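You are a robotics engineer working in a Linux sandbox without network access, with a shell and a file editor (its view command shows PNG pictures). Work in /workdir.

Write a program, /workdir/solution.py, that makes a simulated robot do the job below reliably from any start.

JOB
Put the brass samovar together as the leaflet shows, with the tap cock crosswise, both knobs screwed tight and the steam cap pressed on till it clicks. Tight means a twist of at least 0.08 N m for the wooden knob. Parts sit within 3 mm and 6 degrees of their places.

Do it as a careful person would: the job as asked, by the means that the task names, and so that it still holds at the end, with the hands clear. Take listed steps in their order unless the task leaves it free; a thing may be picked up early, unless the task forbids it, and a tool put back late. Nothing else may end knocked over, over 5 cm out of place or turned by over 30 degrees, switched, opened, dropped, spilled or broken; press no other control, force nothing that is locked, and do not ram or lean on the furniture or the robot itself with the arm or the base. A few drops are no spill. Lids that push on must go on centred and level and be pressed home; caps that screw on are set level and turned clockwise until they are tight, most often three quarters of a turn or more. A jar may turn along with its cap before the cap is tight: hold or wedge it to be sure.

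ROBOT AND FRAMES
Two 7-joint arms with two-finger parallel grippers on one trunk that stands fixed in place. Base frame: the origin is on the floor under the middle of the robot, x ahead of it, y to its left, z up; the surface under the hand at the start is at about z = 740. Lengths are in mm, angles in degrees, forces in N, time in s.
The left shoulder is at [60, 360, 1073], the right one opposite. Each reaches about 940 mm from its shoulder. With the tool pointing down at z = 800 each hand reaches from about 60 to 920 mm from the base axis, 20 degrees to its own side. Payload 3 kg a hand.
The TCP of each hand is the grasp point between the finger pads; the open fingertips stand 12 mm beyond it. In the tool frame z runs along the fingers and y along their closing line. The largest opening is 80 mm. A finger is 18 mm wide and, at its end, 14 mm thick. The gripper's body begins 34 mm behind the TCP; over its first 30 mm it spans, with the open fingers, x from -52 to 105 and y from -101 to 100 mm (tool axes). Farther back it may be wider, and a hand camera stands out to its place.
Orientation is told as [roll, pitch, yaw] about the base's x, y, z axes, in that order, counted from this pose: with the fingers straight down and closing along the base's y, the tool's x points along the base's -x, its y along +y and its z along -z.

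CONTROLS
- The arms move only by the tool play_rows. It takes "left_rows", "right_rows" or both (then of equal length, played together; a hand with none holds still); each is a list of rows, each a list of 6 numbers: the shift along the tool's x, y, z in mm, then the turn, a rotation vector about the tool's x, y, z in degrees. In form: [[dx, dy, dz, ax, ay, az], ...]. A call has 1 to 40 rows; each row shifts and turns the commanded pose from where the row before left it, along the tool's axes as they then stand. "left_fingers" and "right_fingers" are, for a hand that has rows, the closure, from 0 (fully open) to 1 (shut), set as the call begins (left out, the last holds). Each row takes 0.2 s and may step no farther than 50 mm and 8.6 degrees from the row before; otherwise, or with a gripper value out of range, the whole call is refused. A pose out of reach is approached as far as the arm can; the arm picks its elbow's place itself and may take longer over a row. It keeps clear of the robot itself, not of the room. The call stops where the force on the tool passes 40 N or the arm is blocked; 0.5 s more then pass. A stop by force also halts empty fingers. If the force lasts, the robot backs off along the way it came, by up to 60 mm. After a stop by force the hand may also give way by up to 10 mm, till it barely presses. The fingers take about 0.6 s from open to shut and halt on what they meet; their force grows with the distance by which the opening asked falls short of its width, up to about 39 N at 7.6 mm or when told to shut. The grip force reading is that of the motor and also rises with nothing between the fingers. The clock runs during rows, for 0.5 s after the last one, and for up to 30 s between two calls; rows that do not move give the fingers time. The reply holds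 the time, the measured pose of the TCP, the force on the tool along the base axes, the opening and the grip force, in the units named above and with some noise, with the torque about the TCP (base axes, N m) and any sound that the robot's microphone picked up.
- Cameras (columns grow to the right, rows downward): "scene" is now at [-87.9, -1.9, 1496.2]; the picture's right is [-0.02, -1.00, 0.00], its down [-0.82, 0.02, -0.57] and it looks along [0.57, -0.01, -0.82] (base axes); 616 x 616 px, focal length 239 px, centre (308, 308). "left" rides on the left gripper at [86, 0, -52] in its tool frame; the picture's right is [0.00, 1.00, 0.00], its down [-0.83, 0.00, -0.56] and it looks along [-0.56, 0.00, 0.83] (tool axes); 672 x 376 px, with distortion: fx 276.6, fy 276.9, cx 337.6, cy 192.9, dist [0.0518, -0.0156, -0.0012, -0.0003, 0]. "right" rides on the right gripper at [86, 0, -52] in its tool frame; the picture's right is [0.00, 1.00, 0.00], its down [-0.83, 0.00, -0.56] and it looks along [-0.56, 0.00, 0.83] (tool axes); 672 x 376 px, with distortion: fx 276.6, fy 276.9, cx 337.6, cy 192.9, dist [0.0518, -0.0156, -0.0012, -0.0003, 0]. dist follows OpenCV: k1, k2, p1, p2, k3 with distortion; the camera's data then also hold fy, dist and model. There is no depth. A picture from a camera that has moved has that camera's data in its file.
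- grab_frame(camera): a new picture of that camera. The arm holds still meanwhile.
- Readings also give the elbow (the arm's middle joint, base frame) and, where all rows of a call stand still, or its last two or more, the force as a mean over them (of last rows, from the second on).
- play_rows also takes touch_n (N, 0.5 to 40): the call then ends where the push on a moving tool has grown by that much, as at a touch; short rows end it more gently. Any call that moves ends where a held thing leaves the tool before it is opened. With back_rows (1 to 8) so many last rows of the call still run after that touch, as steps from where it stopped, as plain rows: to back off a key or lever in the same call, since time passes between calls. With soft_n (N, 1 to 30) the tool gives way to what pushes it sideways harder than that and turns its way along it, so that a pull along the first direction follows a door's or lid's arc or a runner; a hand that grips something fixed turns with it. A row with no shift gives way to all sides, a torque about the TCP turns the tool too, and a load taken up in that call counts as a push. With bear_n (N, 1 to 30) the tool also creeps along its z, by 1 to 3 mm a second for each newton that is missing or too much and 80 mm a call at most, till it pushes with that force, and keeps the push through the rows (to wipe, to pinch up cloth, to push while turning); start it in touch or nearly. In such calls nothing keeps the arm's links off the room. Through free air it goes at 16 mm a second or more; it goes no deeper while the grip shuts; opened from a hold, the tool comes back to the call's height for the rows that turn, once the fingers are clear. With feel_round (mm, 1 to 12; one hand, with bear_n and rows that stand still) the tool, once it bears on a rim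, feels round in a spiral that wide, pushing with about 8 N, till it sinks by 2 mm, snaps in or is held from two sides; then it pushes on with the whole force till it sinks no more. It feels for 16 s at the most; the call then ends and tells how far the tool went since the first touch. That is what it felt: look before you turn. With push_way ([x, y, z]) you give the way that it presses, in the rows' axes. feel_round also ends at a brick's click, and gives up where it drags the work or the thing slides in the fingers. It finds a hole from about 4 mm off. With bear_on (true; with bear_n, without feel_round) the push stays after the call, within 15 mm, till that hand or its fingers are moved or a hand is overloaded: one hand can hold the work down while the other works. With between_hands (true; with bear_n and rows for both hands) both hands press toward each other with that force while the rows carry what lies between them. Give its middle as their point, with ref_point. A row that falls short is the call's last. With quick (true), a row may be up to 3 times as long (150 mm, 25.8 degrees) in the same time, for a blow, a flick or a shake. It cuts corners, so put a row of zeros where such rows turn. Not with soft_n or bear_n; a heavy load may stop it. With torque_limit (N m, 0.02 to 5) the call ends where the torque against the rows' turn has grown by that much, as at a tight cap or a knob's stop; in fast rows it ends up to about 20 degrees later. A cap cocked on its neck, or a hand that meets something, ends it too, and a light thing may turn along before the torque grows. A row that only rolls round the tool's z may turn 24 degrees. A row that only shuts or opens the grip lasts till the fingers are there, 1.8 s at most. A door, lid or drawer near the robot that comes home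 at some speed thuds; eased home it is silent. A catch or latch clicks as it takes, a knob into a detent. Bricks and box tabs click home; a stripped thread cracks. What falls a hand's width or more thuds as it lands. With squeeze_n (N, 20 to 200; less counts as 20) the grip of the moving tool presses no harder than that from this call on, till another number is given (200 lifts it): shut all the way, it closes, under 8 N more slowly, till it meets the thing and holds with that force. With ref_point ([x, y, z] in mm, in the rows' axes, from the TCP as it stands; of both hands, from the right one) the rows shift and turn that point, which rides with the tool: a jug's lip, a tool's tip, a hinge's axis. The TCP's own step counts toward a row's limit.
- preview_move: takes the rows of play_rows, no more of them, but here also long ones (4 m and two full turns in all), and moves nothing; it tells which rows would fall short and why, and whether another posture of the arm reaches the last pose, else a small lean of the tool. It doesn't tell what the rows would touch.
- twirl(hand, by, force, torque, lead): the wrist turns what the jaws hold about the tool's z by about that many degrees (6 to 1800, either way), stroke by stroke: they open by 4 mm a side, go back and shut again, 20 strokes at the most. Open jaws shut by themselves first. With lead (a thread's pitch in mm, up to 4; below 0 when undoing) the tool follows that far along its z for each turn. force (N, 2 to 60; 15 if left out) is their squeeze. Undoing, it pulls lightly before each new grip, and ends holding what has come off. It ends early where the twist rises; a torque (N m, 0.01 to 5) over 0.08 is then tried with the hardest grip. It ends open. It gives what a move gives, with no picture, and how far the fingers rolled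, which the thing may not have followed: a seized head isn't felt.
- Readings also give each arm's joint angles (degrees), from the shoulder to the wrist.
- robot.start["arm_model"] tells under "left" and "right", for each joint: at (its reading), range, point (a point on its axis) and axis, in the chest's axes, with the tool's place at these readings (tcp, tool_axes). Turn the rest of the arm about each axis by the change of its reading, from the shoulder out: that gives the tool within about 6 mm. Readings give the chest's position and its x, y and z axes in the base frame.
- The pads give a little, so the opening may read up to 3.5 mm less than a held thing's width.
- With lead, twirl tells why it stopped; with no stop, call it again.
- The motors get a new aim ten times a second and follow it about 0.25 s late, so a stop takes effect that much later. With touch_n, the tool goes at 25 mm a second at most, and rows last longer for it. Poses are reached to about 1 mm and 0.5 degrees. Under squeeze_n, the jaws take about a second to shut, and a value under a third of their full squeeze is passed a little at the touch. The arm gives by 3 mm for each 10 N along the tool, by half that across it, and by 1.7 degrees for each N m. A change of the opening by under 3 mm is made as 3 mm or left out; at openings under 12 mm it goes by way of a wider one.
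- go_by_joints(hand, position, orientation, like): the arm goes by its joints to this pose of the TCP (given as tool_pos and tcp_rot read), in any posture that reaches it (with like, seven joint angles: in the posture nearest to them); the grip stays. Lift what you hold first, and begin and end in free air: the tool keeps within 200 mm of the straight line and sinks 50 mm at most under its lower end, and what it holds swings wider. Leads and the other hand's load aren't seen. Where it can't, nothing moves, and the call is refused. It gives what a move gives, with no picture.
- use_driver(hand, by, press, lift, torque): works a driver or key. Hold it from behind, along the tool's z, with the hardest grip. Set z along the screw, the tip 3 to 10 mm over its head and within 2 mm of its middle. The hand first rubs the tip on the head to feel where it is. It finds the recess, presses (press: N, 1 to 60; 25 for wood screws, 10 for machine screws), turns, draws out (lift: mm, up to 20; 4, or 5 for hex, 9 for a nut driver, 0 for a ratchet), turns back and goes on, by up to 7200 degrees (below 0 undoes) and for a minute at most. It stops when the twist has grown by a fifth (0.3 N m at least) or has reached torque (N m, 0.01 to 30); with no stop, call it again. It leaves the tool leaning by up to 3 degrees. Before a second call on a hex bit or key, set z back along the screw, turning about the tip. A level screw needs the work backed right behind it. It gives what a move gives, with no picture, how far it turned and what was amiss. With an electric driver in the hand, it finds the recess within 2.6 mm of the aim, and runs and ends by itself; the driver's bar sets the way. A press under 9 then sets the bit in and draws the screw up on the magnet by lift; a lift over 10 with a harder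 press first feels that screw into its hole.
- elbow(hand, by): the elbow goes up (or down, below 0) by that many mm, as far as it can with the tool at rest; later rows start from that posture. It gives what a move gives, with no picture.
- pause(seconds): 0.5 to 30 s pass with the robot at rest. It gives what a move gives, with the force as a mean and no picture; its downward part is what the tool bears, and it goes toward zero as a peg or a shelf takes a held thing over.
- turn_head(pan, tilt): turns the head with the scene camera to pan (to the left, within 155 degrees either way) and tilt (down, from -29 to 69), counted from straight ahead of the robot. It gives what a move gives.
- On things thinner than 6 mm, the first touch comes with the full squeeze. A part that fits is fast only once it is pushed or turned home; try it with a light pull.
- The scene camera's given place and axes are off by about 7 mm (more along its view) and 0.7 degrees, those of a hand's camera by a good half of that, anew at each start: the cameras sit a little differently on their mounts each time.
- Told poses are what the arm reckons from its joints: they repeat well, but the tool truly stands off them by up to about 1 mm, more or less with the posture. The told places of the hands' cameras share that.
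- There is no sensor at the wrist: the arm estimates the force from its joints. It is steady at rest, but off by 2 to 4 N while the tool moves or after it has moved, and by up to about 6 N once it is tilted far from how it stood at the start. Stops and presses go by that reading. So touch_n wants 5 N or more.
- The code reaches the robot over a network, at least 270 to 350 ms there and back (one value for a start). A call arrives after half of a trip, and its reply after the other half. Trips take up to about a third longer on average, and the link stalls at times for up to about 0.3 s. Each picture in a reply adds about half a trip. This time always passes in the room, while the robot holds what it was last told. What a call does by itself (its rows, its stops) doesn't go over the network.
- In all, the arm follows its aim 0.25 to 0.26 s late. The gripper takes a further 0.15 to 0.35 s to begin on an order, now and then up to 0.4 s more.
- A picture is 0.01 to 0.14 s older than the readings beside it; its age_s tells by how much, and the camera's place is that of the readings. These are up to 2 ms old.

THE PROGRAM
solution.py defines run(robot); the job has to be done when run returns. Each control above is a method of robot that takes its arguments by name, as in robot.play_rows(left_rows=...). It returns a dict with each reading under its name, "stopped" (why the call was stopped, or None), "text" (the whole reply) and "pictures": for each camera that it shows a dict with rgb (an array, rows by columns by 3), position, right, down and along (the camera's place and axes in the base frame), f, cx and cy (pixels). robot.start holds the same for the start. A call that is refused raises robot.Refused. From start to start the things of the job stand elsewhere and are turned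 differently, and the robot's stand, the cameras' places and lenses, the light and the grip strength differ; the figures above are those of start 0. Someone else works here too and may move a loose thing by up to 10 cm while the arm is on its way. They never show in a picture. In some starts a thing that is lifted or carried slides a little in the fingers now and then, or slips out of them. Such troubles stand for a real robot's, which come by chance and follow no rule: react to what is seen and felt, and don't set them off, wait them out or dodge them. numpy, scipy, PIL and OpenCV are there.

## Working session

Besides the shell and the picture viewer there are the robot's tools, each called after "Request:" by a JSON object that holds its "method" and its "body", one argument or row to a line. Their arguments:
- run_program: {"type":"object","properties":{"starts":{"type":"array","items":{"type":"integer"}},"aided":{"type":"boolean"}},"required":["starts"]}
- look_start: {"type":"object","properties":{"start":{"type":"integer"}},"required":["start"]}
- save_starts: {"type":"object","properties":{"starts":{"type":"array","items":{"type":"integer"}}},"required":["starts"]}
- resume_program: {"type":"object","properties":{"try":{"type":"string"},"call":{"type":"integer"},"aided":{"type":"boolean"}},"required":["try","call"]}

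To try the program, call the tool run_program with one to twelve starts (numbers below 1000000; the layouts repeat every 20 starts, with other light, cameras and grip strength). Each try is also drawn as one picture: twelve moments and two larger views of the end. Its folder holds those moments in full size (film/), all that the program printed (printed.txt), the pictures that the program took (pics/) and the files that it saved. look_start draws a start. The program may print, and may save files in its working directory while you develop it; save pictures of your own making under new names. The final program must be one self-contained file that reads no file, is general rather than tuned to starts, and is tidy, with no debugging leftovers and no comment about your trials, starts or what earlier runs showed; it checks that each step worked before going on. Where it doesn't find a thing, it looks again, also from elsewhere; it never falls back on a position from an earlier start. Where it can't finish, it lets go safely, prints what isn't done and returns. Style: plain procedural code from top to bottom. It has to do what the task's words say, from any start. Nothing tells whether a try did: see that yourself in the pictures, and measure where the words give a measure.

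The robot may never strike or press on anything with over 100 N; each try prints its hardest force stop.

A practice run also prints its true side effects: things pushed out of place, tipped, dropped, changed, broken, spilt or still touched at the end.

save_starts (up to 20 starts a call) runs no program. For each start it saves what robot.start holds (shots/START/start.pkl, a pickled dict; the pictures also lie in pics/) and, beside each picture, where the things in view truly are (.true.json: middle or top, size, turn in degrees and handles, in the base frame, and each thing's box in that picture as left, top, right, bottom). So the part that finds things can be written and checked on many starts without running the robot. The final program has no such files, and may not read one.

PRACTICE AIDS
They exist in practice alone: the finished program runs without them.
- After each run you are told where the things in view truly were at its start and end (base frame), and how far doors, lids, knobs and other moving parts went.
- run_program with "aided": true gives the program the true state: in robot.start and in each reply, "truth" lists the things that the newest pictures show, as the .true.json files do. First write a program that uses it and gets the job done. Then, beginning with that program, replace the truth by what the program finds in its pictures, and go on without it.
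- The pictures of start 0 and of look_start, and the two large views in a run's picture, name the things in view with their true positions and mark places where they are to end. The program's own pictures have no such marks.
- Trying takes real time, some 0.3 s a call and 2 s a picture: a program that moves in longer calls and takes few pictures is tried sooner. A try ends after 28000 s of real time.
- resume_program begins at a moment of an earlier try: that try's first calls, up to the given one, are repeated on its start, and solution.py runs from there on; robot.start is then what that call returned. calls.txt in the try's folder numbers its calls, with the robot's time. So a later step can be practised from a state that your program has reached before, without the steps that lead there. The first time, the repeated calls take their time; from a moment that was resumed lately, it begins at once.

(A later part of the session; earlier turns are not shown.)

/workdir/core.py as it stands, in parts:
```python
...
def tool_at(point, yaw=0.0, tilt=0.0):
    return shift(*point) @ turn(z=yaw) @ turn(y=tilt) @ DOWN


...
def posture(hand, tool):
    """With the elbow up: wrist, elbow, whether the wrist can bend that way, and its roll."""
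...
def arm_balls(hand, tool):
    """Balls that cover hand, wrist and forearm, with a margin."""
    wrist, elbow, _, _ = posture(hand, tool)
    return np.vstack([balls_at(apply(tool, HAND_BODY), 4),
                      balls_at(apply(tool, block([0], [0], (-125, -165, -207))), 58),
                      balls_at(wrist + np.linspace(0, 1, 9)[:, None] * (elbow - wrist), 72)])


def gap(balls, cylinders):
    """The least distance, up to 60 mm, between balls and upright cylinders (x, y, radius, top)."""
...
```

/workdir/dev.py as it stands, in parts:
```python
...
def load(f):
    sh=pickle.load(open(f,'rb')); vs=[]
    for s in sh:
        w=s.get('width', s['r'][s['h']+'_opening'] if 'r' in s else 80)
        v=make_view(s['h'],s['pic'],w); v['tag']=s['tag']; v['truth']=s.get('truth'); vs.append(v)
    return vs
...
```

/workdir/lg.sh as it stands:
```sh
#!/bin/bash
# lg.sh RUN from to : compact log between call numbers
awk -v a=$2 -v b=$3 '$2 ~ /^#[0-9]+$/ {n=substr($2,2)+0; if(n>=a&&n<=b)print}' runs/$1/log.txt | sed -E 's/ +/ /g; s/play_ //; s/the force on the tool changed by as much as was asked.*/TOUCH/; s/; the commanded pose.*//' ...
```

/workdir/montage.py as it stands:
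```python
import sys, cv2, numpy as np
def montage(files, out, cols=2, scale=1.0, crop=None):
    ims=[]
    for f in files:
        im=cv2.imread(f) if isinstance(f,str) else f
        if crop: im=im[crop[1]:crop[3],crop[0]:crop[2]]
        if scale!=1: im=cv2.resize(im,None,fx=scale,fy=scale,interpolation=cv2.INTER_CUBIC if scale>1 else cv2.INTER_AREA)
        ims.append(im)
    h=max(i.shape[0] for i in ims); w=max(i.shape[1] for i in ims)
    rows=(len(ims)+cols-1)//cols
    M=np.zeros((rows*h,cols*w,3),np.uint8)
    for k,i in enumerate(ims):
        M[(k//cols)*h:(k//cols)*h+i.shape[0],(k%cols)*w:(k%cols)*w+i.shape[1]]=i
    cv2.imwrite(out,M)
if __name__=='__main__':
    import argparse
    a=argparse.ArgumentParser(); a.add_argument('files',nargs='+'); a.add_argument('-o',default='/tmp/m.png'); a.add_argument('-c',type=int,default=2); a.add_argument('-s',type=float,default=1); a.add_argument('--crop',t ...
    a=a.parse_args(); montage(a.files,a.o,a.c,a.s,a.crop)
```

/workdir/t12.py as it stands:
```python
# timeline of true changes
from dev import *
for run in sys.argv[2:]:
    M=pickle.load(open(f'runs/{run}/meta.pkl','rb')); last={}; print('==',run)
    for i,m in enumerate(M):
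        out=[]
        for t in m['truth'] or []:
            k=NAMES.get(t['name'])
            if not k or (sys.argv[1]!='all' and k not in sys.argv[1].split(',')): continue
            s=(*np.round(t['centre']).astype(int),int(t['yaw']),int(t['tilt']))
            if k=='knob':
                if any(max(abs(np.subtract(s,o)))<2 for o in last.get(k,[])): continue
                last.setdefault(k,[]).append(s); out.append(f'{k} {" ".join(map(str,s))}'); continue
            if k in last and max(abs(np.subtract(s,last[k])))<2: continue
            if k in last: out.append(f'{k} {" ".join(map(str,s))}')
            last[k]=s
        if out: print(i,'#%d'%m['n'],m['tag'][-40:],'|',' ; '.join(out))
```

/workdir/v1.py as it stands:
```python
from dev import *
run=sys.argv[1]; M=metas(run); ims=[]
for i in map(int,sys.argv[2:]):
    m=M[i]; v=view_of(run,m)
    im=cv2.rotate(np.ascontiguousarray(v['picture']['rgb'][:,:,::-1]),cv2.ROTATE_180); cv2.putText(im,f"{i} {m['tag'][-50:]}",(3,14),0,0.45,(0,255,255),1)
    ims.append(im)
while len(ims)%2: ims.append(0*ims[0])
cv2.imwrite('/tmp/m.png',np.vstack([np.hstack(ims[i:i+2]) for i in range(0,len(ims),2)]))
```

Request:
{"method": "run_program", "body": {
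  "starts": [180,181,182,184,185,186,187,188,189,190,191,192],
  "aided": true
}}

```text
start 180: the program ran to its end; ended at 1934 s after 620 calls; force stops 1, the hardest at 40 N; side effects: none; picture: runs/030_start180/film.png
truly, at the start (base frame, mm): samovar foot middle [729.0, 130.0, 771.0], turned -100.0 degrees; fire grate middle [490.0, 236.0, 753.0], turned 172.0 degrees; samovar boiler middle [723.0, 478.0, 824.0], turned -147.0 degrees; tap cock middle [450.0, 130.0, 769.0], turned -25.0 degrees; samovar lid middle [683.0, -153.0, 754.0], turned -3.0 degrees; samovar crown middle [539.0, 109.0, 760.0], turned 60.0 degrees; small teapot middle [555.0, -382.0, 776.0], turned 58.0 degrees; small teapot lid middle [685.0, -399.0, 755.0], turned -121.0 degrees; wooden knob middle [619.0, 240.0, 751.0], turned 30.0 degrees; wooden knob middle [748.0, 16.0, 751.0], turned 44.0 degrees; steam cap middle [407.0, 392.0, 748.0], turned 132.0 degrees
truly, at the end (base frame, mm): samovar foot middle [582.0, -2.0, 771.0], turned -131.0 degrees; samovar boiler middle [543.0, -5.0, 878.0], turned -88.0 degrees; tap cock middle [461.0, -8.0, 855.0], turned 91.0 degrees; samovar lid middle [583.0, -3.0, 927.0], turned -88.0 degrees; samovar crown middle [583.0, -3.0, 962.0], turned 63.0 degrees; small teapot middle [583.0, 0.0, 1008.0], turned -87.0 degrees; small teapot lid middle [583.0, -4.0, 1052.0], turned -148.0 degrees; wooden knob middle [585.0, -61.0, 942.0], turned 80.0 degrees; wooden knob middle [582.0, 55.0, 942.0], turned 39.0 degrees
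the right hand did not get the knob 1
the left hand was stopped on its way (stopped in row 7 (left hand): the force on the tool passed its limit at 40 N (the readings are from after the stop); the commanded pose is now the measured one)
the left hand was stopped (stopped in row 4 (left hand): the held thing left the tool; the commanded pose is now the measured one)
the samovar is put together
END 0 1933.8 real 2468

start 181: the program ran to its end; ended at 1604 s after 498 calls; force stops 0; side effects: none; picture: runs/030_start181/film.png
truly, at the start (base frame, mm): samovar foot middle [683.0, 185.0, 771.0], turned -78.0 degrees; fire grate middle [409.0, 247.0, 753.0], turned -98.0 degrees; samovar boiler middle [595.0, 399.0, 824.0], turned 0.0 degrees; tap cock middle [560.0, 208.0, 769.0], turned -22.0 degrees; samovar lid middle [639.0, -93.0, 754.0], turned -28.0 degrees; samovar crown middle [405.0, -229.0, 760.0], turned 45.0 degrees; small teapot middle [543.0, -286.0, 776.0], turned -76.0 degrees; small teapot lid middle [474.0, -94.0, 755.0], turned 53.0 degrees; wooden knob middle [552.0, 119.0, 751.0], turned 126.0 degrees; wooden knob middle [474.0, 110.0, 751.0], turned 162.0 degrees; leaflet middle [889.0, -39.0, 873.0], turned -93.0 degrees
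truly, at the end (base frame, mm): samovar foot middle [640.0, 0.0, 771.0], turned -78.0 degrees; samovar boiler middle [601.0, -2.0, 878.0], turned -87.0 degrees; tap cock middle [519.0, -6.0, 855.0], turned 94.0 degrees; samovar lid middle [641.0, 0.0, 927.0], turned -87.0 degrees; samovar crown middle [641.0, 0.0, 962.0], turned 33.0 degrees; small teapot middle [640.0, 4.0, 1008.0], turned -84.0 degrees; small teapot lid middle [640.0, 0.0, 1052.0], turned 29.0 degrees; wooden knob middle [644.0, -58.0, 942.0], turned 85.0 degrees; wooden knob middle [637.0, 58.0, 942.0], turned -52.0 degrees; steam cap middle [697.0, 4.0, 936.0], turned 12.0 degrees
the left hand was stopped on its way (stopped in row 12 (left hand): the held thing left the tool; the commanded pose is now the measured one)
the samovar is put together
END 0 1603.8 real 2079

start 182: the program ran to its end; ended at 1747 s after 543 calls; force stops 0; side effects: none; picture: runs/030_start182/film.png
truly, at the start (base frame, mm): samovar foot middle [812.0, 178.0, 771.0], turned 163.0 degrees; fire grate middle [606.0, 233.0, 753.0], turned -91.0 degrees; samovar boiler middle [841.0, 454.0, 824.0], turned 160.0 degrees; tap cock middle [654.0, 534.0, 769.0], turned 170.0 degrees; samovar lid middle [757.0, -45.0, 754.0], turned 98.0 degrees; samovar crown middle [862.0, -238.0, 760.0], turned 1.0 degrees; small teapot middle [657.0, -255.0, 776.0], turned -172.0 degrees; small teapot lid middle [560.0, 0.0, 755.0], turned 152.0 degrees; wooden knob middle [566.0, 417.0, 751.0], turned 59.0 degrees; wooden knob middle [531.0, -158.0, 751.0], turned 102.0 degrees; steam cap middle [641.0, -35.0, 748.0], turned 86.0 degrees
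truly, at the end (base frame, mm): samovar foot middle [581.0, 0.0, 771.0], turned 163.0 degrees; samovar boiler middle [541.0, -3.0, 878.0], turned -85.0 degrees; tap cock middle [460.0, -10.0, 855.0], turned -86.0 degrees; samovar lid middle [581.0, 0.0, 927.0], turned -85.0 degrees; samovar crown middle [581.0, 1.0, 962.0], turned 51.0 degrees; small teapot middle [581.0, 3.0, 1008.0], turned -86.0 degrees; small teapot lid middle [582.0, 0.0, 1052.0], turned 126.0 degrees; wooden knob middle [576.0, 58.0, 942.0], turned 82.0 degrees; wooden knob middle [586.0, -58.0, 942.0], turned -22.0 degrees
the cap has slipped from the left hand
the left hand was stopped on its way (stopped in row 5 (left hand): the held thing left the tool; the commanded pose is now the measured one)
the samovar is put together
END 0 1746.5 real 2192

start 184: the program ran to its end; ended at 1687 s after 530 calls; force stops 0; side effects: none; picture: runs/030_start184/film.png
truly, at the start (base frame, mm): samovar foot middle [555.0, 36.0, 771.0], turned 170.0 degrees; fire grate middle [495.0, 243.0, 753.0], turned 90.0 degrees; samovar boiler middle [701.0, 287.0, 824.0], turned -86.0 degrees; tap cock middle [515.0, 153.0, 769.0], turned 86.0 degrees; samovar lid middle [680.0, -321.0, 754.0], turned -86.0 degrees; samovar crown middle [634.0, -168.0, 760.0], turned -55.0 degrees; small teapot middle [496.0, -454.0, 776.0], turned -152.0 degrees; small teapot lid middle [717.0, -495.0, 755.0], turned 155.0 degrees; wooden knob middle [698.0, -11.0, 751.0], turned -160.0 degrees; wooden knob middle [681.0, -55.0, 751.0], turned 0.0 degrees; steam cap middle [458.0, 142.0, 748.0], turned 179.0 degrees; leaflet middle [940.0, -293.0, 873.0], turned -103.0 degrees
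truly, at the end (base frame, mm): samovar foot middle [641.0, 1.0, 771.0], turned 169.0 degrees; samovar boiler middle [601.0, -1.0, 878.0], turned -89.0 degrees; tap cock middle [519.0, -2.0, 855.0], turned 90.0 degrees; samovar lid middle [642.0, 0.0, 927.0], turned -87.0 degrees; samovar crown middle [641.0, 0.0, 962.0], turned -39.0 degrees; small teapot middle [641.0, 3.0, 1008.0], turned -89.0 degrees; small teapot lid middle [642.0, 0.0, 1052.0], turned 126.0 degrees; wooden knob middle [645.0, -58.0, 942.0], turned -89.0 degrees; wooden knob middle [638.0, 58.0, 942.0], turned -97.0 degrees; steam cap middle [698.0, 3.0, 936.0], turned -24.0 degrees
the right hand was stopped on its way (stopped in row 11 (right hand): the held thing left the tool; the commanded pose is now the measured one)
the knob 1 is no longer where it was seen
the samovar is put together
END 0 1686.6 real 2065

start 185: the program ran to its end; ended at 1683 s after 541 calls; force stops 0; side effects: none; picture: runs/030_start185/film.png
truly, at the start (base frame, mm): samovar foot middle [591.0, -18.0, 771.0], turned -70.0 degrees; fire grate middle [414.0, 101.0, 753.0], turned -60.0 degrees; samovar boiler middle [677.0, 256.0, 824.0], turned -170.0 degrees; tap cock middle [375.0, 176.0, 769.0], turned -138.0 degrees; samovar lid middle [534.0, -245.0, 754.0], turned -90.0 degrees; samovar crown middle [423.0, -443.0, 760.0], turned 152.0 degrees; small teapot middle [366.0, -246.0, 776.0], turned -87.0 degrees; small teapot lid middle [586.0, -473.0, 755.0], turned -121.0 degrees; wooden knob middle [458.0, -9.0, 751.0], turned -149.0 degrees; wooden knob middle [323.0, 67.0, 751.0], turned 23.0 degrees; steam cap middle [328.0, -1.0, 748.0], turned 125.0 degrees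; leaflet middle [819.0, -259.0, 873.0], turned -86.0 degrees
truly, at the end (base frame, mm): samovar foot middle [592.0, -17.0, 771.0], turned -69.0 degrees; samovar boiler middle [553.0, -19.0, 878.0], turned -88.0 degrees; tap cock middle [472.0, -21.0, 855.0], turned 92.0 degrees; samovar lid middle [594.0, -17.0, 927.0], turned -88.0 degrees; samovar crown middle [593.0, -17.0, 962.0], turned 153.0 degrees; small teapot middle [593.0, -14.0, 1008.0], turned -88.0 degrees; small teapot lid middle [593.0, -17.0, 1052.0], turned -150.0 degrees; wooden knob middle [596.0, -75.0, 942.0], turned -83.0 degrees; wooden knob middle [592.0, 41.0, 942.0], turned -87.0 degrees
the left hand was stopped (stopped in row 4 (left hand): the held thing left the tool; the commanded pose is now the measured one)
the right hand was stopped on its way (stopped in row 25 (right hand): the held thing left the tool; the commanded pose is now the measured one)
the samovar is put together
END 0 1683.0 real 2146

start 186: the program ran to its end; ended at 2012 s after 652 calls; force stops 0; side effects: none; picture: runs/030_start186/film.png
truly, at the start (base frame, mm): samovar foot middle [630.0, 214.0, 771.0], turned -43.0 degrees; fire grate middle [479.0, 272.0, 753.0], turned -80.0 degrees; samovar boiler middle [692.0, 526.0, 824.0], turned -154.0 degrees; tap cock middle [386.0, 436.0, 769.0], turned 70.0 degrees; samovar lid middle [542.0, 11.0, 754.0], turned 93.0 degrees; samovar crown middle [655.0, -350.0, 760.0], turned -174.0 degrees; small teapot middle [441.0, -318.0, 776.0], turned 148.0 degrees; small teapot lid middle [624.0, -145.0, 755.0], turned 129.0 degrees; wooden knob middle [379.0, 94.0, 751.0], turned -38.0 degrees; wooden knob middle [395.0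, -15.0, 751.0], turned 57.0 degrees; steam cap middle [491.0, 408.0, 748.0], turned -15.0 degrees; leaflet middle [857.0, -153.0, 873.0], turned -82.0 degrees
truly, at the end (base frame, mm): samovar foot middle [641.0, 0.0, 771.0], turned -43.0 degrees; samovar boiler middle [602.0, 0.0, 878.0], turned -90.0 degrees; tap cock middle [519.0, 0.0, 855.0], turned 88.0 degrees; samovar lid middle [641.0, 0.0, 927.0], turned -92.0 degrees; samovar crown middle [642.0, -1.0, 962.0], turned -174.0 degrees; small teapot middle [642.0, 3.0, 1008.0], turned -91.0 degrees; small teapot lid middle [642.0, 0.0, 1052.0], turned 68.0 degrees; wooden knob middle [640.0, -58.0, 942.0], turned 28.0 degrees; wooden knob middle [643.0, 58.0, 942.0], turned 48.0 degrees
the cock is not on the boiler
the cock was out of reach under the boiler
the samovar is put together
END 0 2011.6 real 2492

start 187: the program ran to its end; ended at 1534 s after 485 calls; force stops 0; side effects: none; picture: runs/030_start187/film.png
truly, at the start (base frame, mm): samovar foot middle [621.0, 104.0, 771.0], turned -80.0 degrees; fire grate middle [329.0, 418.0, 753.0], turned -108.0 degrees; samovar boiler middle [510.0, 332.0, 824.0], turned -92.0 degrees; tap cock middle [501.0, 564.0, 769.0], turned -170.0 degrees; samovar lid middle [656.0, -276.0, 754.0], turned 1.0 degrees; samovar crown middle [411.0, -62.0, 760.0], turned -10.0 degrees; small teapot middle [444.0, -395.0, 776.0], turned -120.0 degrees; small teapot lid middle [419.0, -197.0, 755.0], turned 66.0 degrees; wooden knob middle [533.0, -14.0, 751.0], turned 108.0 degrees; wooden knob middle [585.0, -42.0, 751.0], turned 45.0 degrees; steam cap middle [410.0, 84.0, 748.0], turned -176.0 degrees; leaflet middle [861.0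, -170.0, 873.0], turned -92.0 degrees
truly, at the end (base frame, mm): samovar foot middle [640.0, -1.0, 771.0], turned -78.0 degrees; samovar boiler middle [600.0, 0.0, 878.0], turned -92.0 degrees; tap cock middle [517.0, 3.0, 855.0], turned -92.0 degrees; samovar lid middle [640.0, -1.0, 927.0], turned -90.0 degrees; samovar crown middle [639.0, -2.0, 962.0], turned 18.0 degrees; small teapot middle [640.0, 2.0, 1008.0], turned -92.0 degrees; small teapot lid middle [640.0, -2.0, 1052.0], turned 34.0 degrees; wooden knob middle [640.0, 57.0, 942.0], turned 31.0 degrees; wooden knob middle [641.0, -59.0, 942.0], turned -115.0 degrees
the samovar is put together
END 0 1533.4 real 1974

start 188: the program ran to its end; ended at 1627 s after 498 calls; force stops 0; side effects: none; picture: runs/030_start188/film.png
truly, at the start (base frame, mm): samovar foot middle [677.0, 80.0, 771.0], turned 60.0 degrees; fire grate middle [460.0, 424.0, 753.0], turned -98.0 degrees; samovar boiler middle [823.0, 346.0, 824.0], turned -94.0 degrees; tap cock middle [511.0, 291.0, 769.0], turned -24.0 degrees; samovar lid middle [669.0, -130.0, 754.0], turned -179.0 degrees; samovar crown middle [521.0, 40.0, 760.0], turned 110.0 degrees; small teapot middle [577.0, -331.0, 776.0], turned -138.0 degrees; small teapot lid middle [743.0, -356.0, 755.0], turned 116.0 degrees; wooden knob middle [821.0, -110.0, 751.0], turned -50.0 degrees; wooden knob middle [510.0, -39.0, 751.0], turned -125.0 degrees; steam cap middle [574.0, 367.0, 748.0], turned 5.0 degrees
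truly, at the end (base frame, mm): samovar foot middle [581.0, 0.0, 771.0], turned 30.0 degrees; samovar boiler middle [542.0, -1.0, 878.0], turned -89.0 degrees; tap cock middle [459.0, -2.0, 855.0], turned -79.0 degrees; samovar lid middle [581.0, 0.0, 927.0], turned -87.0 degrees; samovar crown middle [581.0, 0.0, 962.0], turned 131.0 degrees; small teapot middle [581.0, 3.0, 1008.0], turned -89.0 degrees; small teapot lid middle [581.0, 0.0, 1052.0], turned 87.0 degrees; wooden knob middle [584.0, -58.0, 942.0], turned -129.0 degrees; wooden knob middle [577.0, 58.0, 942.0], turned -27.0 degrees; steam cap middle [637.0, 3.0, 936.0], turned 45.0 degrees
not done: cock
END 0 1626.4 real 2096

start 189: the program ran to its end; ended at 1457 s after 451 calls; force stops 0; side effects: none; picture: runs/030_start189/film.png
truly, at the start (base frame, mm): samovar foot middle [751.0, 71.0, 771.0], turned -114.0 degrees; fire grate middle [596.0, 247.0, 753.0], turned -178.0 degrees; samovar boiler middle [848.0, 375.0, 824.0], turned 158.0 degrees; tap cock middle [473.0, 174.0, 769.0], turned 50.0 degrees; samovar lid middle [754.0, -136.0, 754.0], turned 19.0 degrees; samovar crown middle [601.0, -141.0, 760.0], turned 45.0 degrees; small teapot middle [775.0, -355.0, 776.0], turned -175.0 degrees; small teapot lid middle [608.0, -463.0, 755.0], turned -99.0 degrees; wooden knob middle [477.0, 108.0, 751.0], turned 13.0 degrees; wooden knob middle [529.0, 6.0, 751.0], turned -146.0 degrees; steam cap middle [585.0, -63.0, 748.0], turned 6.0 degrees
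truly, at the end (base frame, mm): samovar foot middle [621.0, -20.0, 771.0], turned -145.0 degrees; samovar boiler middle [582.0, -21.0, 878.0], turned -89.0 degrees; tap cock middle [500.0, -21.0, 855.0], turned -90.0 degrees; samovar lid middle [622.0, -20.0, 927.0], turned -86.0 degrees; samovar crown middle [622.0, -20.0, 962.0], turned 25.0 degrees; small teapot middle [623.0, -18.0, 1008.0], turned -90.0 degrees; small teapot lid middle [623.0, -21.0, 1052.0], turned -128.0 degrees; wooden knob middle [626.0, -78.0, 942.0], turned 6.0 degrees; wooden knob middle [619.0, 38.0, 942.0], turned 10.0 degrees; steam cap middle [678.0, -16.0, 936.0], turned -69.0 degrees
the samovar is put together
END 0 1456.3 real 1954

start 190: the program ran to its end; ended at 1632 s after 498 calls; force stops 0; side effects: none; picture: runs/030_start190/film.png
truly, at the start (base frame, mm): samovar foot middle [793.0, 136.0, 771.0], turned -126.0 degrees; fire grate middle [443.0, 160.0, 753.0], turned -91.0 degrees; samovar boiler middle [744.0, 438.0, 824.0], turned 96.0 degrees; tap cock middle [555.0, 115.0, 769.0], turned 70.0 degrees; samovar lid middle [577.0, -61.0, 754.0], turned -30.0 degrees; samovar crown middle [561.0, -353.0, 760.0], turned -120.0 degrees; small teapot middle [428.0, -307.0, 776.0], turned 64.0 degrees; small teapot lid middle [789.0, -319.0, 755.0], turned -17.0 degrees; wooden knob middle [551.0, -235.0, 751.0], turned -50.0 degrees; wooden knob middle [661.0, 189.0, 751.0], turned -131.0 degrees; steam cap middle [548.0, 312.0, 748.0], turned -28.0 degrees; leaflet middle [973.0, -195.0, 873.0], turned -93.0 degrees
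truly, at the end (base frame, mm): samovar foot middle [621.0, 19.0, 771.0], turned -157.0 degrees; samovar boiler middle [582.0, 17.0, 878.0], turned -87.0 degrees; tap cock middle [499.0, 12.0, 855.0], turned -86.0 degrees; samovar lid middle [622.0, 19.0, 927.0], turned -90.0 degrees; samovar crown middle [622.0, 19.0, 962.0], turned -87.0 degrees; small teapot middle [622.0, 22.0, 1008.0], turned -87.0 degrees; small teapot lid middle [622.0, 19.0, 1052.0], turned -44.0 degrees; wooden knob middle [622.0, -39.0, 942.0], turned -84.0 degrees; wooden knob middle [622.0, 77.0, 942.0], turned -46.0 degrees
the samovar is put together
END 0 1631.8 real 2083

start 191: the program ran to its end; ended at 1966 s after 628 calls; force stops 0; side effects: none; picture: runs/030_start191/film.png
truly, at the start (base frame, mm): samovar foot middle [636.0, 84.0, 771.0], turned 63.0 degrees; fire grate middle [472.0, -9.0, 753.0], turned -1.0 degrees; samovar boiler middle [628.0, 390.0, 824.0], turned -91.0 degrees; tap cock middle [517.0, 101.0, 769.0], turned -97.0 degrees; samovar lid middle [716.0, -129.0, 754.0], turned -27.0 degrees; samovar crown middle [466.0, -114.0, 760.0], turned 118.0 degrees; small teapot middle [562.0, -430.0, 776.0], turned 101.0 degrees; small teapot lid middle [566.0, -241.0, 755.0], turned 14.0 degrees; wooden knob middle [590.0, -43.0, 751.0], turned -95.0 degrees; wooden knob middle [598.0, -313.0, 751.0], turned 178.0 degrees; leaflet middle [957.0, -201.0, 873.0], turned -88.0 degrees
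truly, at the end (base frame, mm): samovar foot middle [600.0, 20.0, 771.0], turned 3.0 degrees; samovar boiler middle [560.0, 21.0, 878.0], turned -91.0 degrees; tap cock middle [478.0, 23.0, 855.0], turned 89.0 degrees; samovar lid middle [600.0, 21.0, 927.0], turned -91.0 degrees; samovar crown middle [600.0, 21.0, 962.0], turned 118.0 degrees; small teapot middle [599.0, 25.0, 1008.0], turned -91.0 degrees; small teapot lid middle [599.0, 21.0, 1052.0], turned -17.0 degrees; wooden knob middle [599.0, -37.0, 942.0], turned -80.0 degrees; wooden knob middle [602.0, 79.0, 942.0], turned -122.0 degrees
the foot is not where it was
the right hand was stopped on its way (stopped in row 5 (right hand): the held thing left the tool; the commanded pose is now the measured one)
the right hand was stopped (stopped in row 4 (right hand): the held thing left the tool; the commanded pose is now the measured one)
the samovar is put together
END 0 1966.0 real 2444

start 192: the program ran to its end; ended at 2483 s after 839 calls; force stops 0; side effects: none; picture: runs/030_start192/film.png
truly, at the start (base frame, mm): samovar foot middle [736.0, -18.0, 771.0], turned -104.0 degrees; fire grate middle [557.0, 188.0, 753.0], turned 4.0 degrees; samovar boiler middle [876.0, 272.0, 824.0], turned 54.0 degrees; tap cock middle [494.0, 279.0, 769.0], turned -22.0 degrees; samovar lid middle [701.0, -229.0, 754.0], turned -174.0 degrees; samovar crown middle [495.0, -273.0, 760.0], turned -134.0 degrees; small teapot middle [510.0, -457.0, 776.0], turned 156.0 degrees; small teapot lid middle [699.0, -381.0, 755.0], turned 29.0 degrees; wooden knob middle [826.0, -170.0, 751.0], turned -46.0 degrees; wooden knob middle [528.0, -354.0, 751.0], turned 151.0 degrees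; steam cap middle [642.0, 327.0, 748.0], turned -148.0 degrees
truly, at the end (base frame, mm): samovar foot middle [595.0, -15.0, 771.0], turned -134.0 degrees; samovar boiler middle [556.0, -13.0, 878.0], turned -93.0 degrees; tap cock middle [475.0, -9.0, 855.0], turned -95.0 degrees; samovar lid middle [596.0, -16.0, 927.0], turned -90.0 degrees; samovar crown middle [596.0, -16.0, 962.0], turned -122.0 degrees; small teapot middle [596.0, -13.0, 1008.0], turned -93.0 degrees; small teapot lid middle [597.0, -16.0, 1052.0], turned 27.0 degrees; wooden knob middle [596.0, 42.0, 942.0], turned -60.0 degrees; wooden knob middle [596.0, -74.0, 942.0], turned -67.0 degrees; steam cap middle [652.0, -16.0, 936.0], turned -59.0 degrees
the left hand was stopped on its way (stopped in row 6 (left hand): the held thing left the tool; the commanded pose is now the measured one)
the left hand was stopped on its way (stopped in row 8 (left hand): the held thing left the tool; the commanded pose is now the measured one)
the right hand was stopped (stopped in row 11 (right hand): the arm was blocked; the commanded pose is now the measured one)
the right hand was stopped (stopped in row 2 (right hand): the arm was blocked (forearm on something outside); the commanded pose is now the measured one)
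the right hand does not get to its goal
the right hand was stopped (stopped in row 12 (right hand): the arm was blocked (forearm on something outside); the commanded pose is now the measured one)
the right hand was stopped (stopped in row 12 (right hand): the arm was blocked (forearm on something outside); the commanded pose is now the measured one)
the right hand was stopped (stopped in row 12 (right hand): the arm was blocked; the commanded pose is now the measured one)
the right hand was stopped (stopped in row 2 (right hand): the arm was blocked; the commanded pose is now the measured one)
the right hand was stopped (stopped in row 2 (right hand): the arm was blocked (forearm on something outside); the commanded pose is now the measured one)
the right hand was stopped (stopped in row 2 (right hand): the arm was blocked (forearm on something outside); the commanded pose is now the measured one)
the samovar is put together
END 0 2482.8 real 3177
```

```bash
cd /workdir; grep -E "TROUBLE|ERROR|>rearrange|>fit|>insert|<inspect|>grasp" runs/030_start188/log.txt | tail -42 | sed -E "s/ +/ /g" | cut -c1-120; python3 t12.py cock,boiler 030_start188 | cut -c1-150
```

```text
 486 #180 >insert_cock right <458.7 -0.4 826.0 y0.3 l0.0>
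 515 #195 <inspect (True True)
 515 #195 >fit lid
 537 #204 >grasp right lid <0.0 0.0 31.0 y75.0 l0.0> 55.60
 551 #210 >insert right lid <581.0 0.2 913.0 y-177.5 l0.0>
 583 #221 <inspect (True True)
 583 #221 >fit knob 1
 583 #221 >rearrange knob 1
 594 #225 >grasp right knob 1 <-2.5 0.0 2.0 y0.0 l90.0> 13
 687 #259 >grasp left knob 1 <0.0 0.0 31.0 y-0.0 l0.0> 19.20
 698 #265 >insert left knob 1 <583.1 -58.5 924.0 y76.9 l0.0>
 916 #292 <inspect (True True)
 916 #292 >fit knob 2
 947 #301 >grasp right knob 2 <0.0 0.0 31.0 y105.0 l0.0> 19.20
 959 #308 >insert right knob 2 <579.1 58.6 924.0 y151.5 l0.0>
 1184 #333 <inspect (True True)
 1184 #333 >fit cap
 1184 #333 >rearrange cap
 1204 #339 >grasp left cap <-5.3 0.0 -3.0 y0.0 l90.0> 15
 1296 #373 >grasp right cap <0.0 0.0 20.5 y-75.0 l0.0> 15
 1309 #379 >insert right cap <636.9 -2.1 924.0 y-138.0 l0.0>
 1346 #395 <inspect (True True)
 1346 #395 >fit lid
 1364 #400 <inspect (True False)
 1364 #400 >grasp left lid <0.0 0.0 31.0 y-60.0 l0.0> 55.60
 1393 #412 <inspect (True True)
 1393 #412 >fit cock
 1411 #417 <inspect (True False)
 1411 #417 >fit crown
 1438 #426 >grasp left crown <0.0 0.0 35.0 y-45.0 l0.0> 58
 1450 #432 >insert left crown <581.6 -0.6 942.0 y-178.8 l0.0>
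 1479 #443 <inspect (True True)
 1479 #443 >fit teapot
 1506 #452 >grasp right teapot <0.0 0.0 75.5 y20.0 l0.0> 47.60
 1523 #458 >insert right teapot <581.5 -0.1 972.0 y-178.7 l0.0>
 1548 #467 <inspect (True True)
 1548 #467 >fit teapot lid
 1568 #475 >grasp right teapot lid <0.0 0.0 29.0 y180.0 l0.0> 15
 1581 #481 >insert right teapot lid <581.8 -0.1 1038.5 y-28.7 l0.0>
 1607 #491 <inspect (True True)
 1607 #491 >fit cock
 1616 #495 <inspect (True False)
== 030_start188
41 #164 ut_right:left,boiler/inspect:left,boiler | boiler 541 0 878 -90 0
48 #185 t:cock/insert_cock:right/spout_end:right | cock 459 -1 882 -88 0
49 #187 t:cock/insert_cock:right/spout_end:right | cock 459 -1 871 -88 0
50 #189 t:cock/insert_cock:right/spout_end:right | cock 459 -1 864 -88 0
51 #194 /put_right:right,cock/inspect:right,cock | cock 459 -1 855 -87 0
70 #291 ut_right:left,knob 1/inspect:left,knob 1 | boiler 542 -2 878 -87 0 ; cock 460 -7 855 -79 0
77 #332 _right:right,knob 2/inspect:right,knob 2 | cock 459 -4 855 -80 0
93 #411 :lid/put_right:left,lid/inspect:left,lid | boiler 542 -1 878 -89 0 ; cock 459 -2 855 -79 0
```

```bash
cd /workdir && grep -E "TROUBLE|ERROR|>rearrange|>fit|>insert|<inspect|>grasp|blocked" runs/030_start192/log.txt | sed -E "s/ +/ /g" | cut -c1-170 | awk '!s[$2 $3 $4 $5 $6]++' | tail -62
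```

```text
 1239 #408 . play_ r 12 {'touch_n': 8} <827.1 -170.7 762.4 y147.8 l10.1> F [-2. -1.6 2.5] o 33.3 j [32, -27, 39] 54 {'stopped': 'stopped in row 12 (right hand): the arm w
 1239 #408 !TROUBLE the right hand was stopped (stopped in row 12 (right hand): the arm was blocked (forearm on something outside); the commanded pose is now the measured
 1280 #430 >fit knob 2
 1280 #430 >rearrange knob 2
 1307 #434 >grasp right knob 2 <-3.9 -0.2 16.5 y-51.0 l78.3> 20
 1316 #437 . play_ r 12 {'touch_n': 8} <826.3 -170.6 763.1 y148.1 l10.3> F [ 0.3 -2.4 0.2] o 32.8 j [29, -22, 42] 54 {'stopped': 'stopped in row 12 (right hand): the arm 
 1316 #437 !TROUBLE the right hand was stopped (stopped in row 12 (right hand): the arm was blocked (forearm on something outside); the commanded pose is now the measured
 1355 #458 >fit knob 2
 1355 #458 >rearrange knob 2
 1382 #462 >grasp right knob 2 <-3.9 -0.2 16.5 y-51.0 l78.3> 20
 1390 #465 . play_ r 12 {'touch_n': 8} <827.6 -170.3 764.3 y148.0 l10.3> F [ 0. -2.5 -0.1] o 32.8 j [36, -36, 35] 53 {'stopped': 'stopped in row 12 (right hand): the arm 
 1390 #465 !TROUBLE the right hand was stopped (stopped in row 12 (right hand): the arm was blocked; the commanded pose is now the measured one)
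 1431 #487 >fit knob 2
 1431 #487 >rearrange knob 2
 1457 #491 >grasp right knob 2 <-3.9 -0.2 16.5 y-51.0 l78.3> 20
 1466 #495 . play_ r 2 <826.5 -169.7 759.0 y148.0 l10.1> F [-0.1 -2. 0.4] o 33.6 j [28, -21, 43] 54 {'stopped': 'stopped in row 2 (right hand): the arm was blocked; the c
 1466 #495 !TROUBLE the right hand was stopped (stopped in row 2 (right hand): the arm was blocked; the commanded pose is now the measured one)
 1506 #516 >fit knob 2
 1506 #516 >rearrange knob 2
 1532 #520 >grasp right knob 2 <-3.9 -0.2 16.5 y-51.0 l78.3> 20
 1542 #524 . play_ r 2 <828.6 -169.8 764.0 y147.7 l10.4> F [-0.1 -1.8 1.5] o 33.3 j [35, -33, 37] 54 {'stopped': 'stopped in row 2 (right hand): the arm was blocked (fore
 1542 #524 !TROUBLE the right hand was stopped (stopped in row 2 (right hand): the arm was blocked (forearm on something outside); the commanded pose is now the measured 
 1583 #546 >fit knob 2
 1583 #546 >rearrange knob 2
 1610 #550 >grasp right knob 2 <-3.9 -0.2 16.5 y-51.0 l78.3> 20
 1619 #554 . play_ r 2 <824.2 -170.0 754.3 y148.3 l10.0> F [ 1.7 -2.2 1. ] o 33.0 j [28, -20, 43] 54 {'stopped': 'stopped in row 2 (right hand): the arm was blocked (fore
 1619 #554 !TROUBLE the right hand was stopped (stopped in row 2 (right hand): the arm was blocked (forearm on something outside); the commanded pose is now the measured 
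 1658 #575 >fit knob 2
 1658 #575 >rearrange knob 2
 1686 #579 >grasp right knob 2 <-3.9 -0.2 16.5 y-51.0 l78.3> 20
 1713 #591 >rearrange knob 2
 1725 #596 >grasp right knob 2 <-2.5 0.0 2.0 y0.0 l90.0> 13
 1818 #630 >grasp left knob 2 <0.0 0.0 31.0 y-15.0 l0.0> 19.20
 1830 #636 >insert left knob 2 <597.8 44.2 924.0 y133.5 l0.0>
 2031 #660 <inspect (True True)
 2031 #660 >fit cap
 2031 #660 >rearrange cap
 2043 #664 >grasp left cap <-5.3 0.0 -3.0 y0.0 l90.0> 15
 2128 #696 >grasp right cap <0.0 0.0 20.5 y45.0 l0.0> 15
 2140 #702 >insert right cap <649.6 -20.3 924.0 y113.7 l0.0>
 2176 #717 <inspect (True True)
 2176 #717 >fit lid
 2186 #721 <inspect (False True)
 2193 #722 >grasp left lid <0.0 0.0 31.0 y-30.0 l0.0> 55.60
 2207 #728 >insert left lid <597.0 -17.3 913.0 y176.2 l0.0>
 2255 #751 <inspect (True True)
 2255 #751 >fit cock
 2273 #756 <inspect (True True)
 2273 #756 >fit crown
 2294 #764 >grasp right crown <0.0 0.0 35.0 y-135.0 l0.0> 58
 2309 #771 >insert right crown <595.3 -15.3 942.0 y12.1 l0.0>
 2337 #782 <inspect (True True)
 2337 #782 >fit teapot
 2357 #790 >grasp right teapot <0.0 0.0 75.5 y40.0 l0.0> 47.60
 2372 #796 >insert right teapot <595.5 -15.4 972.0 y177.3 l0.0>
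 2402 #807 <inspect (True True)
 2402 #807 >fit teapot lid
 2424 #816 >grasp right teapot lid <0.0 0.0 29.0 y180.0 l0.0> 15
 2437 #822 >insert right teapot lid <595.5 -16.1 1038.5 y-2.9 l0.0>
 2463 #832 <inspect (True True)
 2463 #832 >fit cock
 2472 #836 <inspect (True True)
```

```bash
cd /workdir && grep -E "blocked" runs/030_start192/log.txt | grep play | sed -E "s/ +/ /g; s/the commanded pose is now the measured one//g" | cut -c1-520 | head -3; ./lg.sh 030_start192 430 437 120 | grep snap; grep -E "leant|hardest" runs/030_start192/log.txt | grep -o -E "'the right forearm leant[^']*'|'hardest press[^}]*" | sort | uniq -c | head
```

```text
 609 #225 . play_ r 12 {'touch_n': 8} <825.7 -169.5 767.8 y148.7 l9.9> F [-0.8 -1.9 0.5] o 32.8 j [30, -25, 40] 53 {'stopped': 'stopped in row 11 (right hand): the arm was blocked; ', 'the right forearm leant on something, up to 25 N': '', 'stops so far': 1, 'stopped in row 11 (right hand)': 'the arm was blocked; '} 
 689 #255 . play_ r 2 <826.4 -170.4 758.1 y148.4 l10.2> F [ 1.1 -2.4 1.1] o 33.3 j [24, -14, 46] 53 {'stopped': 'stopped in row 2 (right hand): the arm was blocked (forearm on something outside); ', 'the right forearm leant on something, up to 27 N': '', 'stops so far': 2, 'stopped in row 2 (right hand)': 'the arm was blocked (forearm on something outside); '} 
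 1239 #408 . play_ r 12 {'touch_n': 8} <827.1 -170.7 762.4 y147.8 l10.1> F [-2. -1.6 2.5] o 33.3 j [32, -27, 39] 54 {'stopped': 'stopped in row 12 (right hand): the arm was blocked (forearm on something outside); ', 'the right forearm leant on something, up to 24 N': '', 'stops so far': 3, 'stopped in row 12 (right hand)': 'the arm was blocked (forearm on something outside); '} 
 1301 #432 snap 131 right
 1307 #434 snap 132 right
 1312 #436 snap 133 right
     18 'hardest press of base, trunk or arm so far': '45 N', 'stops so far': 7
      1 'hardest press of base, trunk or arm so far': '45 N', 'stops so far': 7, 'stopped in row 2 (right hand)': 'the arm was blocked (forearm on something outside); the commanded pose is now the measured one'
    202 'hardest press of base, trunk or arm so far': '45 N', 'stops so far': 8
      1 'hardest press of base, trunk or arm so far': '45 N', 'stops so far': 8, 'fingers rolled': 321.0, 'strokes': 4
      5 'hardest press of base, trunk or arm so far': '45 N', 'stops so far': 8, 'fingers rolled': 360.0, 'strokes': 3
      1 'hardest press of base, trunk or arm so far': '45 N', 'stops so far': 8, 'stopped in row 10 (right hand)': "the force on the tool changed by as much as was asked; the commanded pose now lies on the row's line, as far along as the tool got"
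      1 'hardest press of base, trunk or arm so far': '45 N', 'stops so far': 8, 'stopped in row 11 (right hand)': "the force on the tool changed by as much as was asked; the commanded pose now lies on the row's line, as far along as the tool got"
      1 'hardest press of base, trunk or arm so far': '45 N', 'stops so far': 8, 'stopped in row 13 (left hand)': "the force on the tool changed by as much as was asked; the commanded pose now lies on the row's line, as far along as the tool got"
      1 'hardest press of base, trunk or arm so far': '45 N', 'stops so far': 8, 'stopped in row 13 (right hand)': "the force on the tool changed by as much as was asked; the commanded pose now lies on the row's line, as far along as the tool got"
      1 'hardest press of base, trunk or arm so far': '45 N', 'stops so far': 8, 'stopped in row 18 (right hand)': "the force on the tool changed by as much as was asked; the commanded pose now lies on the row's line, as far along as the tool got"
```

```bash
cd /workdir && python3 v1.py 030_start192 131 132 133 6 && cat > t35.py <<'EOF'
from dev import *
run='030_start192'
R,P=pickle.load(open(f'runs/{run}/room.pkl','rb'))
c=R['clutter']; print(len(c))
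s=c[(np.abs(c[:,1]+200)<200)&(c[:,0]>800)]
for y in np.unique(s[:,1])[::2]:
    r=s[s[:,1]==y]; print(int(y),' '.join(f'{a:.0f}:{b:.0f}' for a,b in r[:7,[0,3]]))
for f in glob.glob('shots/12/*/*true.json')+glob.glob('shots/12/*true.json'):
    import json
    for t in json.load(open(f)):
        if 'leaflet' in t['name']: print(t); break
t=tool_at((826.4,-170.4,755),148.2-180,-10)
for tilt in (10,-10):
    t=tool_at((826.4,-170.4,755),148.2-180,tilt); w,e,_,roll=posture('right',t); print(tilt,w,e,roll,gap(arm_balls('right',t),c))
EOF
python3 t35.py 2>&1 | cut -c1-400
```

```text
408
-392 880:757 896:780 912:803 928:826 944:848 960:871 976:894
-360 880:757 896:780 912:803 928:826 944:848 960:871 976:894
-328 880:757 896:780 912:803 928:826 944:848 960:871 976:894
-296 880:757 896:780 912:803 928:826 944:848 960:871 976:894
-264 880:757 896:780 912:803 928:826 944:848 960:871 976:894
-232 880:751 896:774 912:797 928:820 944:843 960:865 976:888
-200 880:751 896:774 912:797 928:820 944:843 960:865 976:888
-168 880:751 896:774 912:797 928:820 944:843 960:865 976:888
-136 880:751 896:774 912:797 928:820 944:843 960:865 976:888
-104 880:751 896:774 912:797 928:820 944:843 960:865 976:888
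-72 880:751 896:774 912:797 928:820 944:843 960:865 976:888
Traceback (most recent call last):
  File "/workdir/t35.py", line 11, in <module>
    if 'leaflet' in t['name']: print(t); break
                    ~^^^^^^^^
TypeError: string indices must be integers, not 'str'
```

View /tmp/m.png

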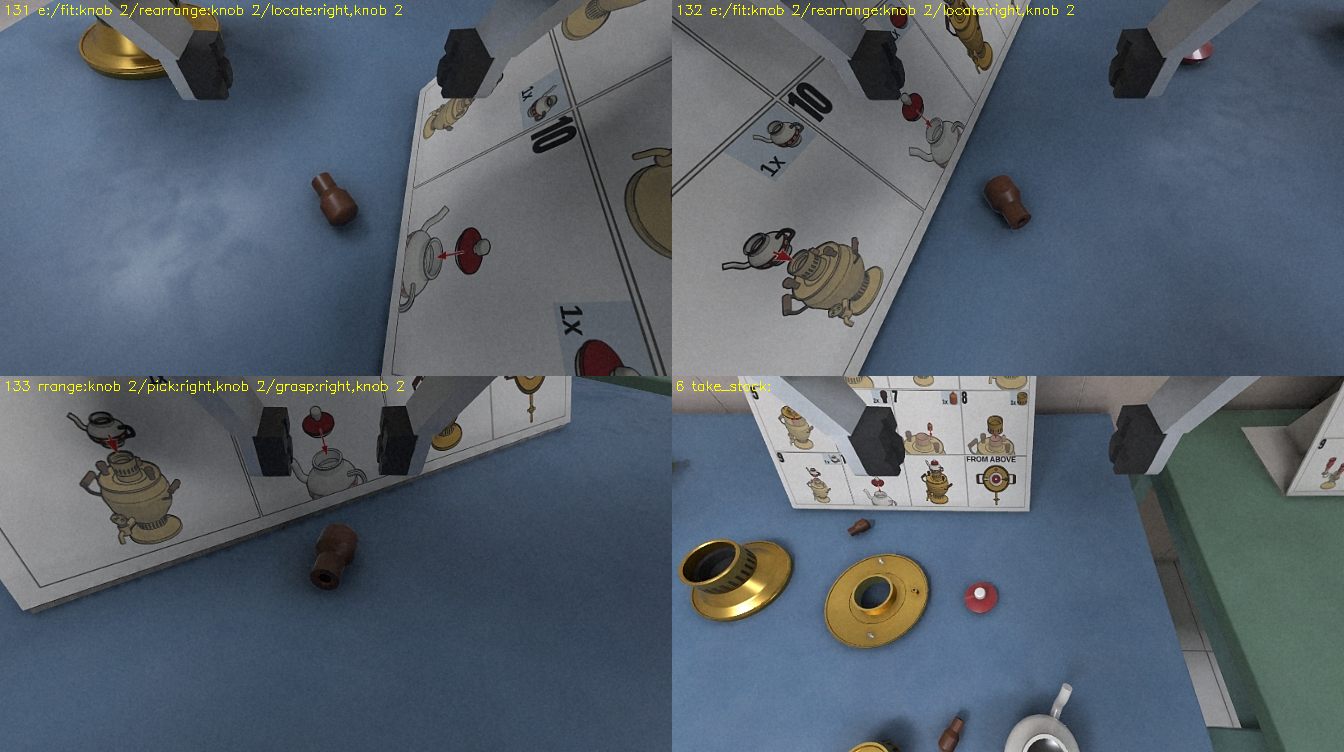

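```bash
cd /workdir && ./lg.sh 030_start192 218 226 200 | grep -v -E "refine|identify" | sed -E "s/ +/ /g"; cat > solution.py <<'EOF'
import pickle
def run(robot):
    s = robot.start
    print({k: v for k, v in s.items() if k.startswith('right_')})
    r = robot.turn_head(pan=-15, tilt=35)
    robot.grab_frame(camera='scene')
    rows = [[0, 0, 0, 0, 0, 0]]
    print(r['left_tool_pos'])
    # left hand to a side view of the right wrist
    try:
        robot.go_by_joints(hand='left', position=[760, 330, 1050], orientation=[-60, 0, 0])
    except robot.Refused as e:
        print(e)
    robot.grab_frame(camera='left')
EOF
```

```text
 588 #218 snap 71 right
 588 #218 <inspect (True True)
 588 #218 >fit knob 1
 588 #218 >under_boiler knob 1
 588 #218 <under_boiler False
 588 #218 >rearrange knob 1
 588 #218 >locate right knob 1
 593 #219 . r 12 {'right_fingers': 0.0} <824.5 -170.1 845.1 y104.2 l0.4> F [-1.5 0.6 0.9] o 80.1 j [26, -25, 82] 90 
 593 #220 snap 72 right
 599 #221 . r 24 {'right_fingers': 0.0} <824.7 -170.4 845.6 y-76.1 l0.2> F [-0.8 -2. 0.8] o 80.1 j [15, -2, -90] -90 
 599 #222 snap 73 right
 599 #222 >pick right knob 1 <-3.9 -0.2 16.5 y-51.0 l78.3> 20
 599 #222 >grasp right knob 1 <-3.9 -0.2 16.5 y-51.0 l78.3> 20
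 606 #223 . r 19 {'right_fingers': 0.5875} <824.4 -169.4 809.2 y148.6 l9.9> F [ 0.4 -0.7 1.7] o 32.8 j [32, -26, 39] 53 
 606 #224 snap 74 right
 609 #225 . r 12 {'touch_n': 8} <825.7 -169.5 767.8 y148.7 l9.9> F [-0.8 -1.9 0.5] o 32.8 j [30, -25, 40] 53 {'stopped': 'stopped in row 11 (right hand): the arm was blocked
 609 #225 !TROUBLE the right hand was stopped (stopped in row 11 (right hand): the arm was blocked
 609 #225 !TROUBLE the right hand was stopped (stopped in row 11 (right hand): the arm was blocked
 609 #225 !TROUBLE the right hand was stopped (stopped in row 11 (right hand): the arm was blocked
 609 #225 !TROUBLE the right hand was stopped (stopped in row 11 (right hand): the arm was blocked
 609 #225 !TROUBLE the right hand was stopped (stopped in row 11 (right hand): the arm was blocked
 609 #225 >let_go
 611 #226 . pause r 0 {'seconds': 1.5} <826.0 -169.9 768.3 y148.6 l9.9> F [-0.7 -2. 0.4] o 32.8 j [30, -25, 40] 53 {'stops so far': 1} 
```

Request:
{"method": "resume_program", "body": {
  "try": "030_start192",
  "call": 225
}}

```text
start 192: the program ran to its end; ended at 615 s after 4 calls; force stops 0; side effects: none; picture: runs/031_start192/film.png
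truly, at the start (base frame, mm): samovar foot middle [736.0, -18.0, 771.0], turned -104.0 degrees; fire grate middle [557.0, 188.0, 753.0], turned 4.0 degrees; samovar boiler middle [876.0, 272.0, 824.0], turned 54.0 degrees; tap cock middle [494.0, 279.0, 769.0], turned -22.0 degrees; samovar lid middle [701.0, -229.0, 754.0], turned -174.0 degrees; samovar crown middle [495.0, -273.0, 760.0], turned -134.0 degrees; small teapot middle [510.0, -457.0, 776.0], turned 156.0 degrees; small teapot lid middle [699.0, -381.0, 755.0], turned 29.0 degrees; wooden knob middle [826.0, -170.0, 751.0], turned -46.0 degrees; wooden knob middle [528.0, -354.0, 751.0], turned 151.0 degrees; steam cap middle [642.0, 327.0, 748.0], turned -148.0 degrees
truly, at the end (base frame, mm): samovar foot middle [601.0, -20.0, 771.0], turned -134.0 degrees; samovar boiler middle [560.0, -20.0, 878.0], turned -90.0 degrees; tap cock middle [478.0, -19.0, 855.0], turned -89.0 degrees; samovar lid middle [599.0, -19.0, 927.0], turned -89.0 degrees; samovar crown middle [495.0, -273.0, 760.0], turned -134.0 degrees; small teapot lid middle [699.0, -381.0, 755.0], turned 29.0 degrees; wooden knob middle [826.0, -170.0, 751.0], turned -46.0 degrees; wooden knob middle [528.0, -354.0, 751.0], turned 151.0 degrees; steam cap middle [642.0, 327.0, 748.0], turned -148.0 degrees; leaflet middle [965.0, -254.0, 873.0], turned -91.0 degrees; brass polish flask middle [1050.0, 490.0, 809.0], turned -90.0 degrees
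{'right_tool_pos': [825.8, -169.3, 768.3], 'right_tcp_rot': [0.0, -9.9, -31.3], 'right_wrist_force': [-0.8, -1.9, 0.5], 'right_wrist_torque': [0.19, -0.2, 0.03], 'right_opening': 32.8, 'right_gripper_force': 0.1, 'right_joint angles': [30.3, 68.8, -24.9, 61.1, 20.7, 47.7, 39.9], 'right_elbow': [354.9, -227.1, 1117.9]}
[429.3, 518.8, 1082.6]
```

```bash
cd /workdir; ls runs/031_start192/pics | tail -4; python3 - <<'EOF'
import cv2,glob,numpy as np
fs=sorted(glob.glob('runs/031_start192/pics/*.png'))
sc=[f for f in fs if 'scene' in f][-1]; lf=[f for f in fs if 'left' in f][-1]
a=cv2.imread(sc); a=cv2.resize(a[150:450,150:500],None,fx=2,fy=2,interpolation=cv2.INTER_CUBIC); b=cv2.imread(lf)
im=np.zeros((600,700+672,3),np.uint8); im[:,:700]=a; im[:376,700:]=b
cv2.imwrite('/tmp/m.png',im)
EOF
```

```text
266_scene.json
266_scene.png
268_left.json
268_left.png
```

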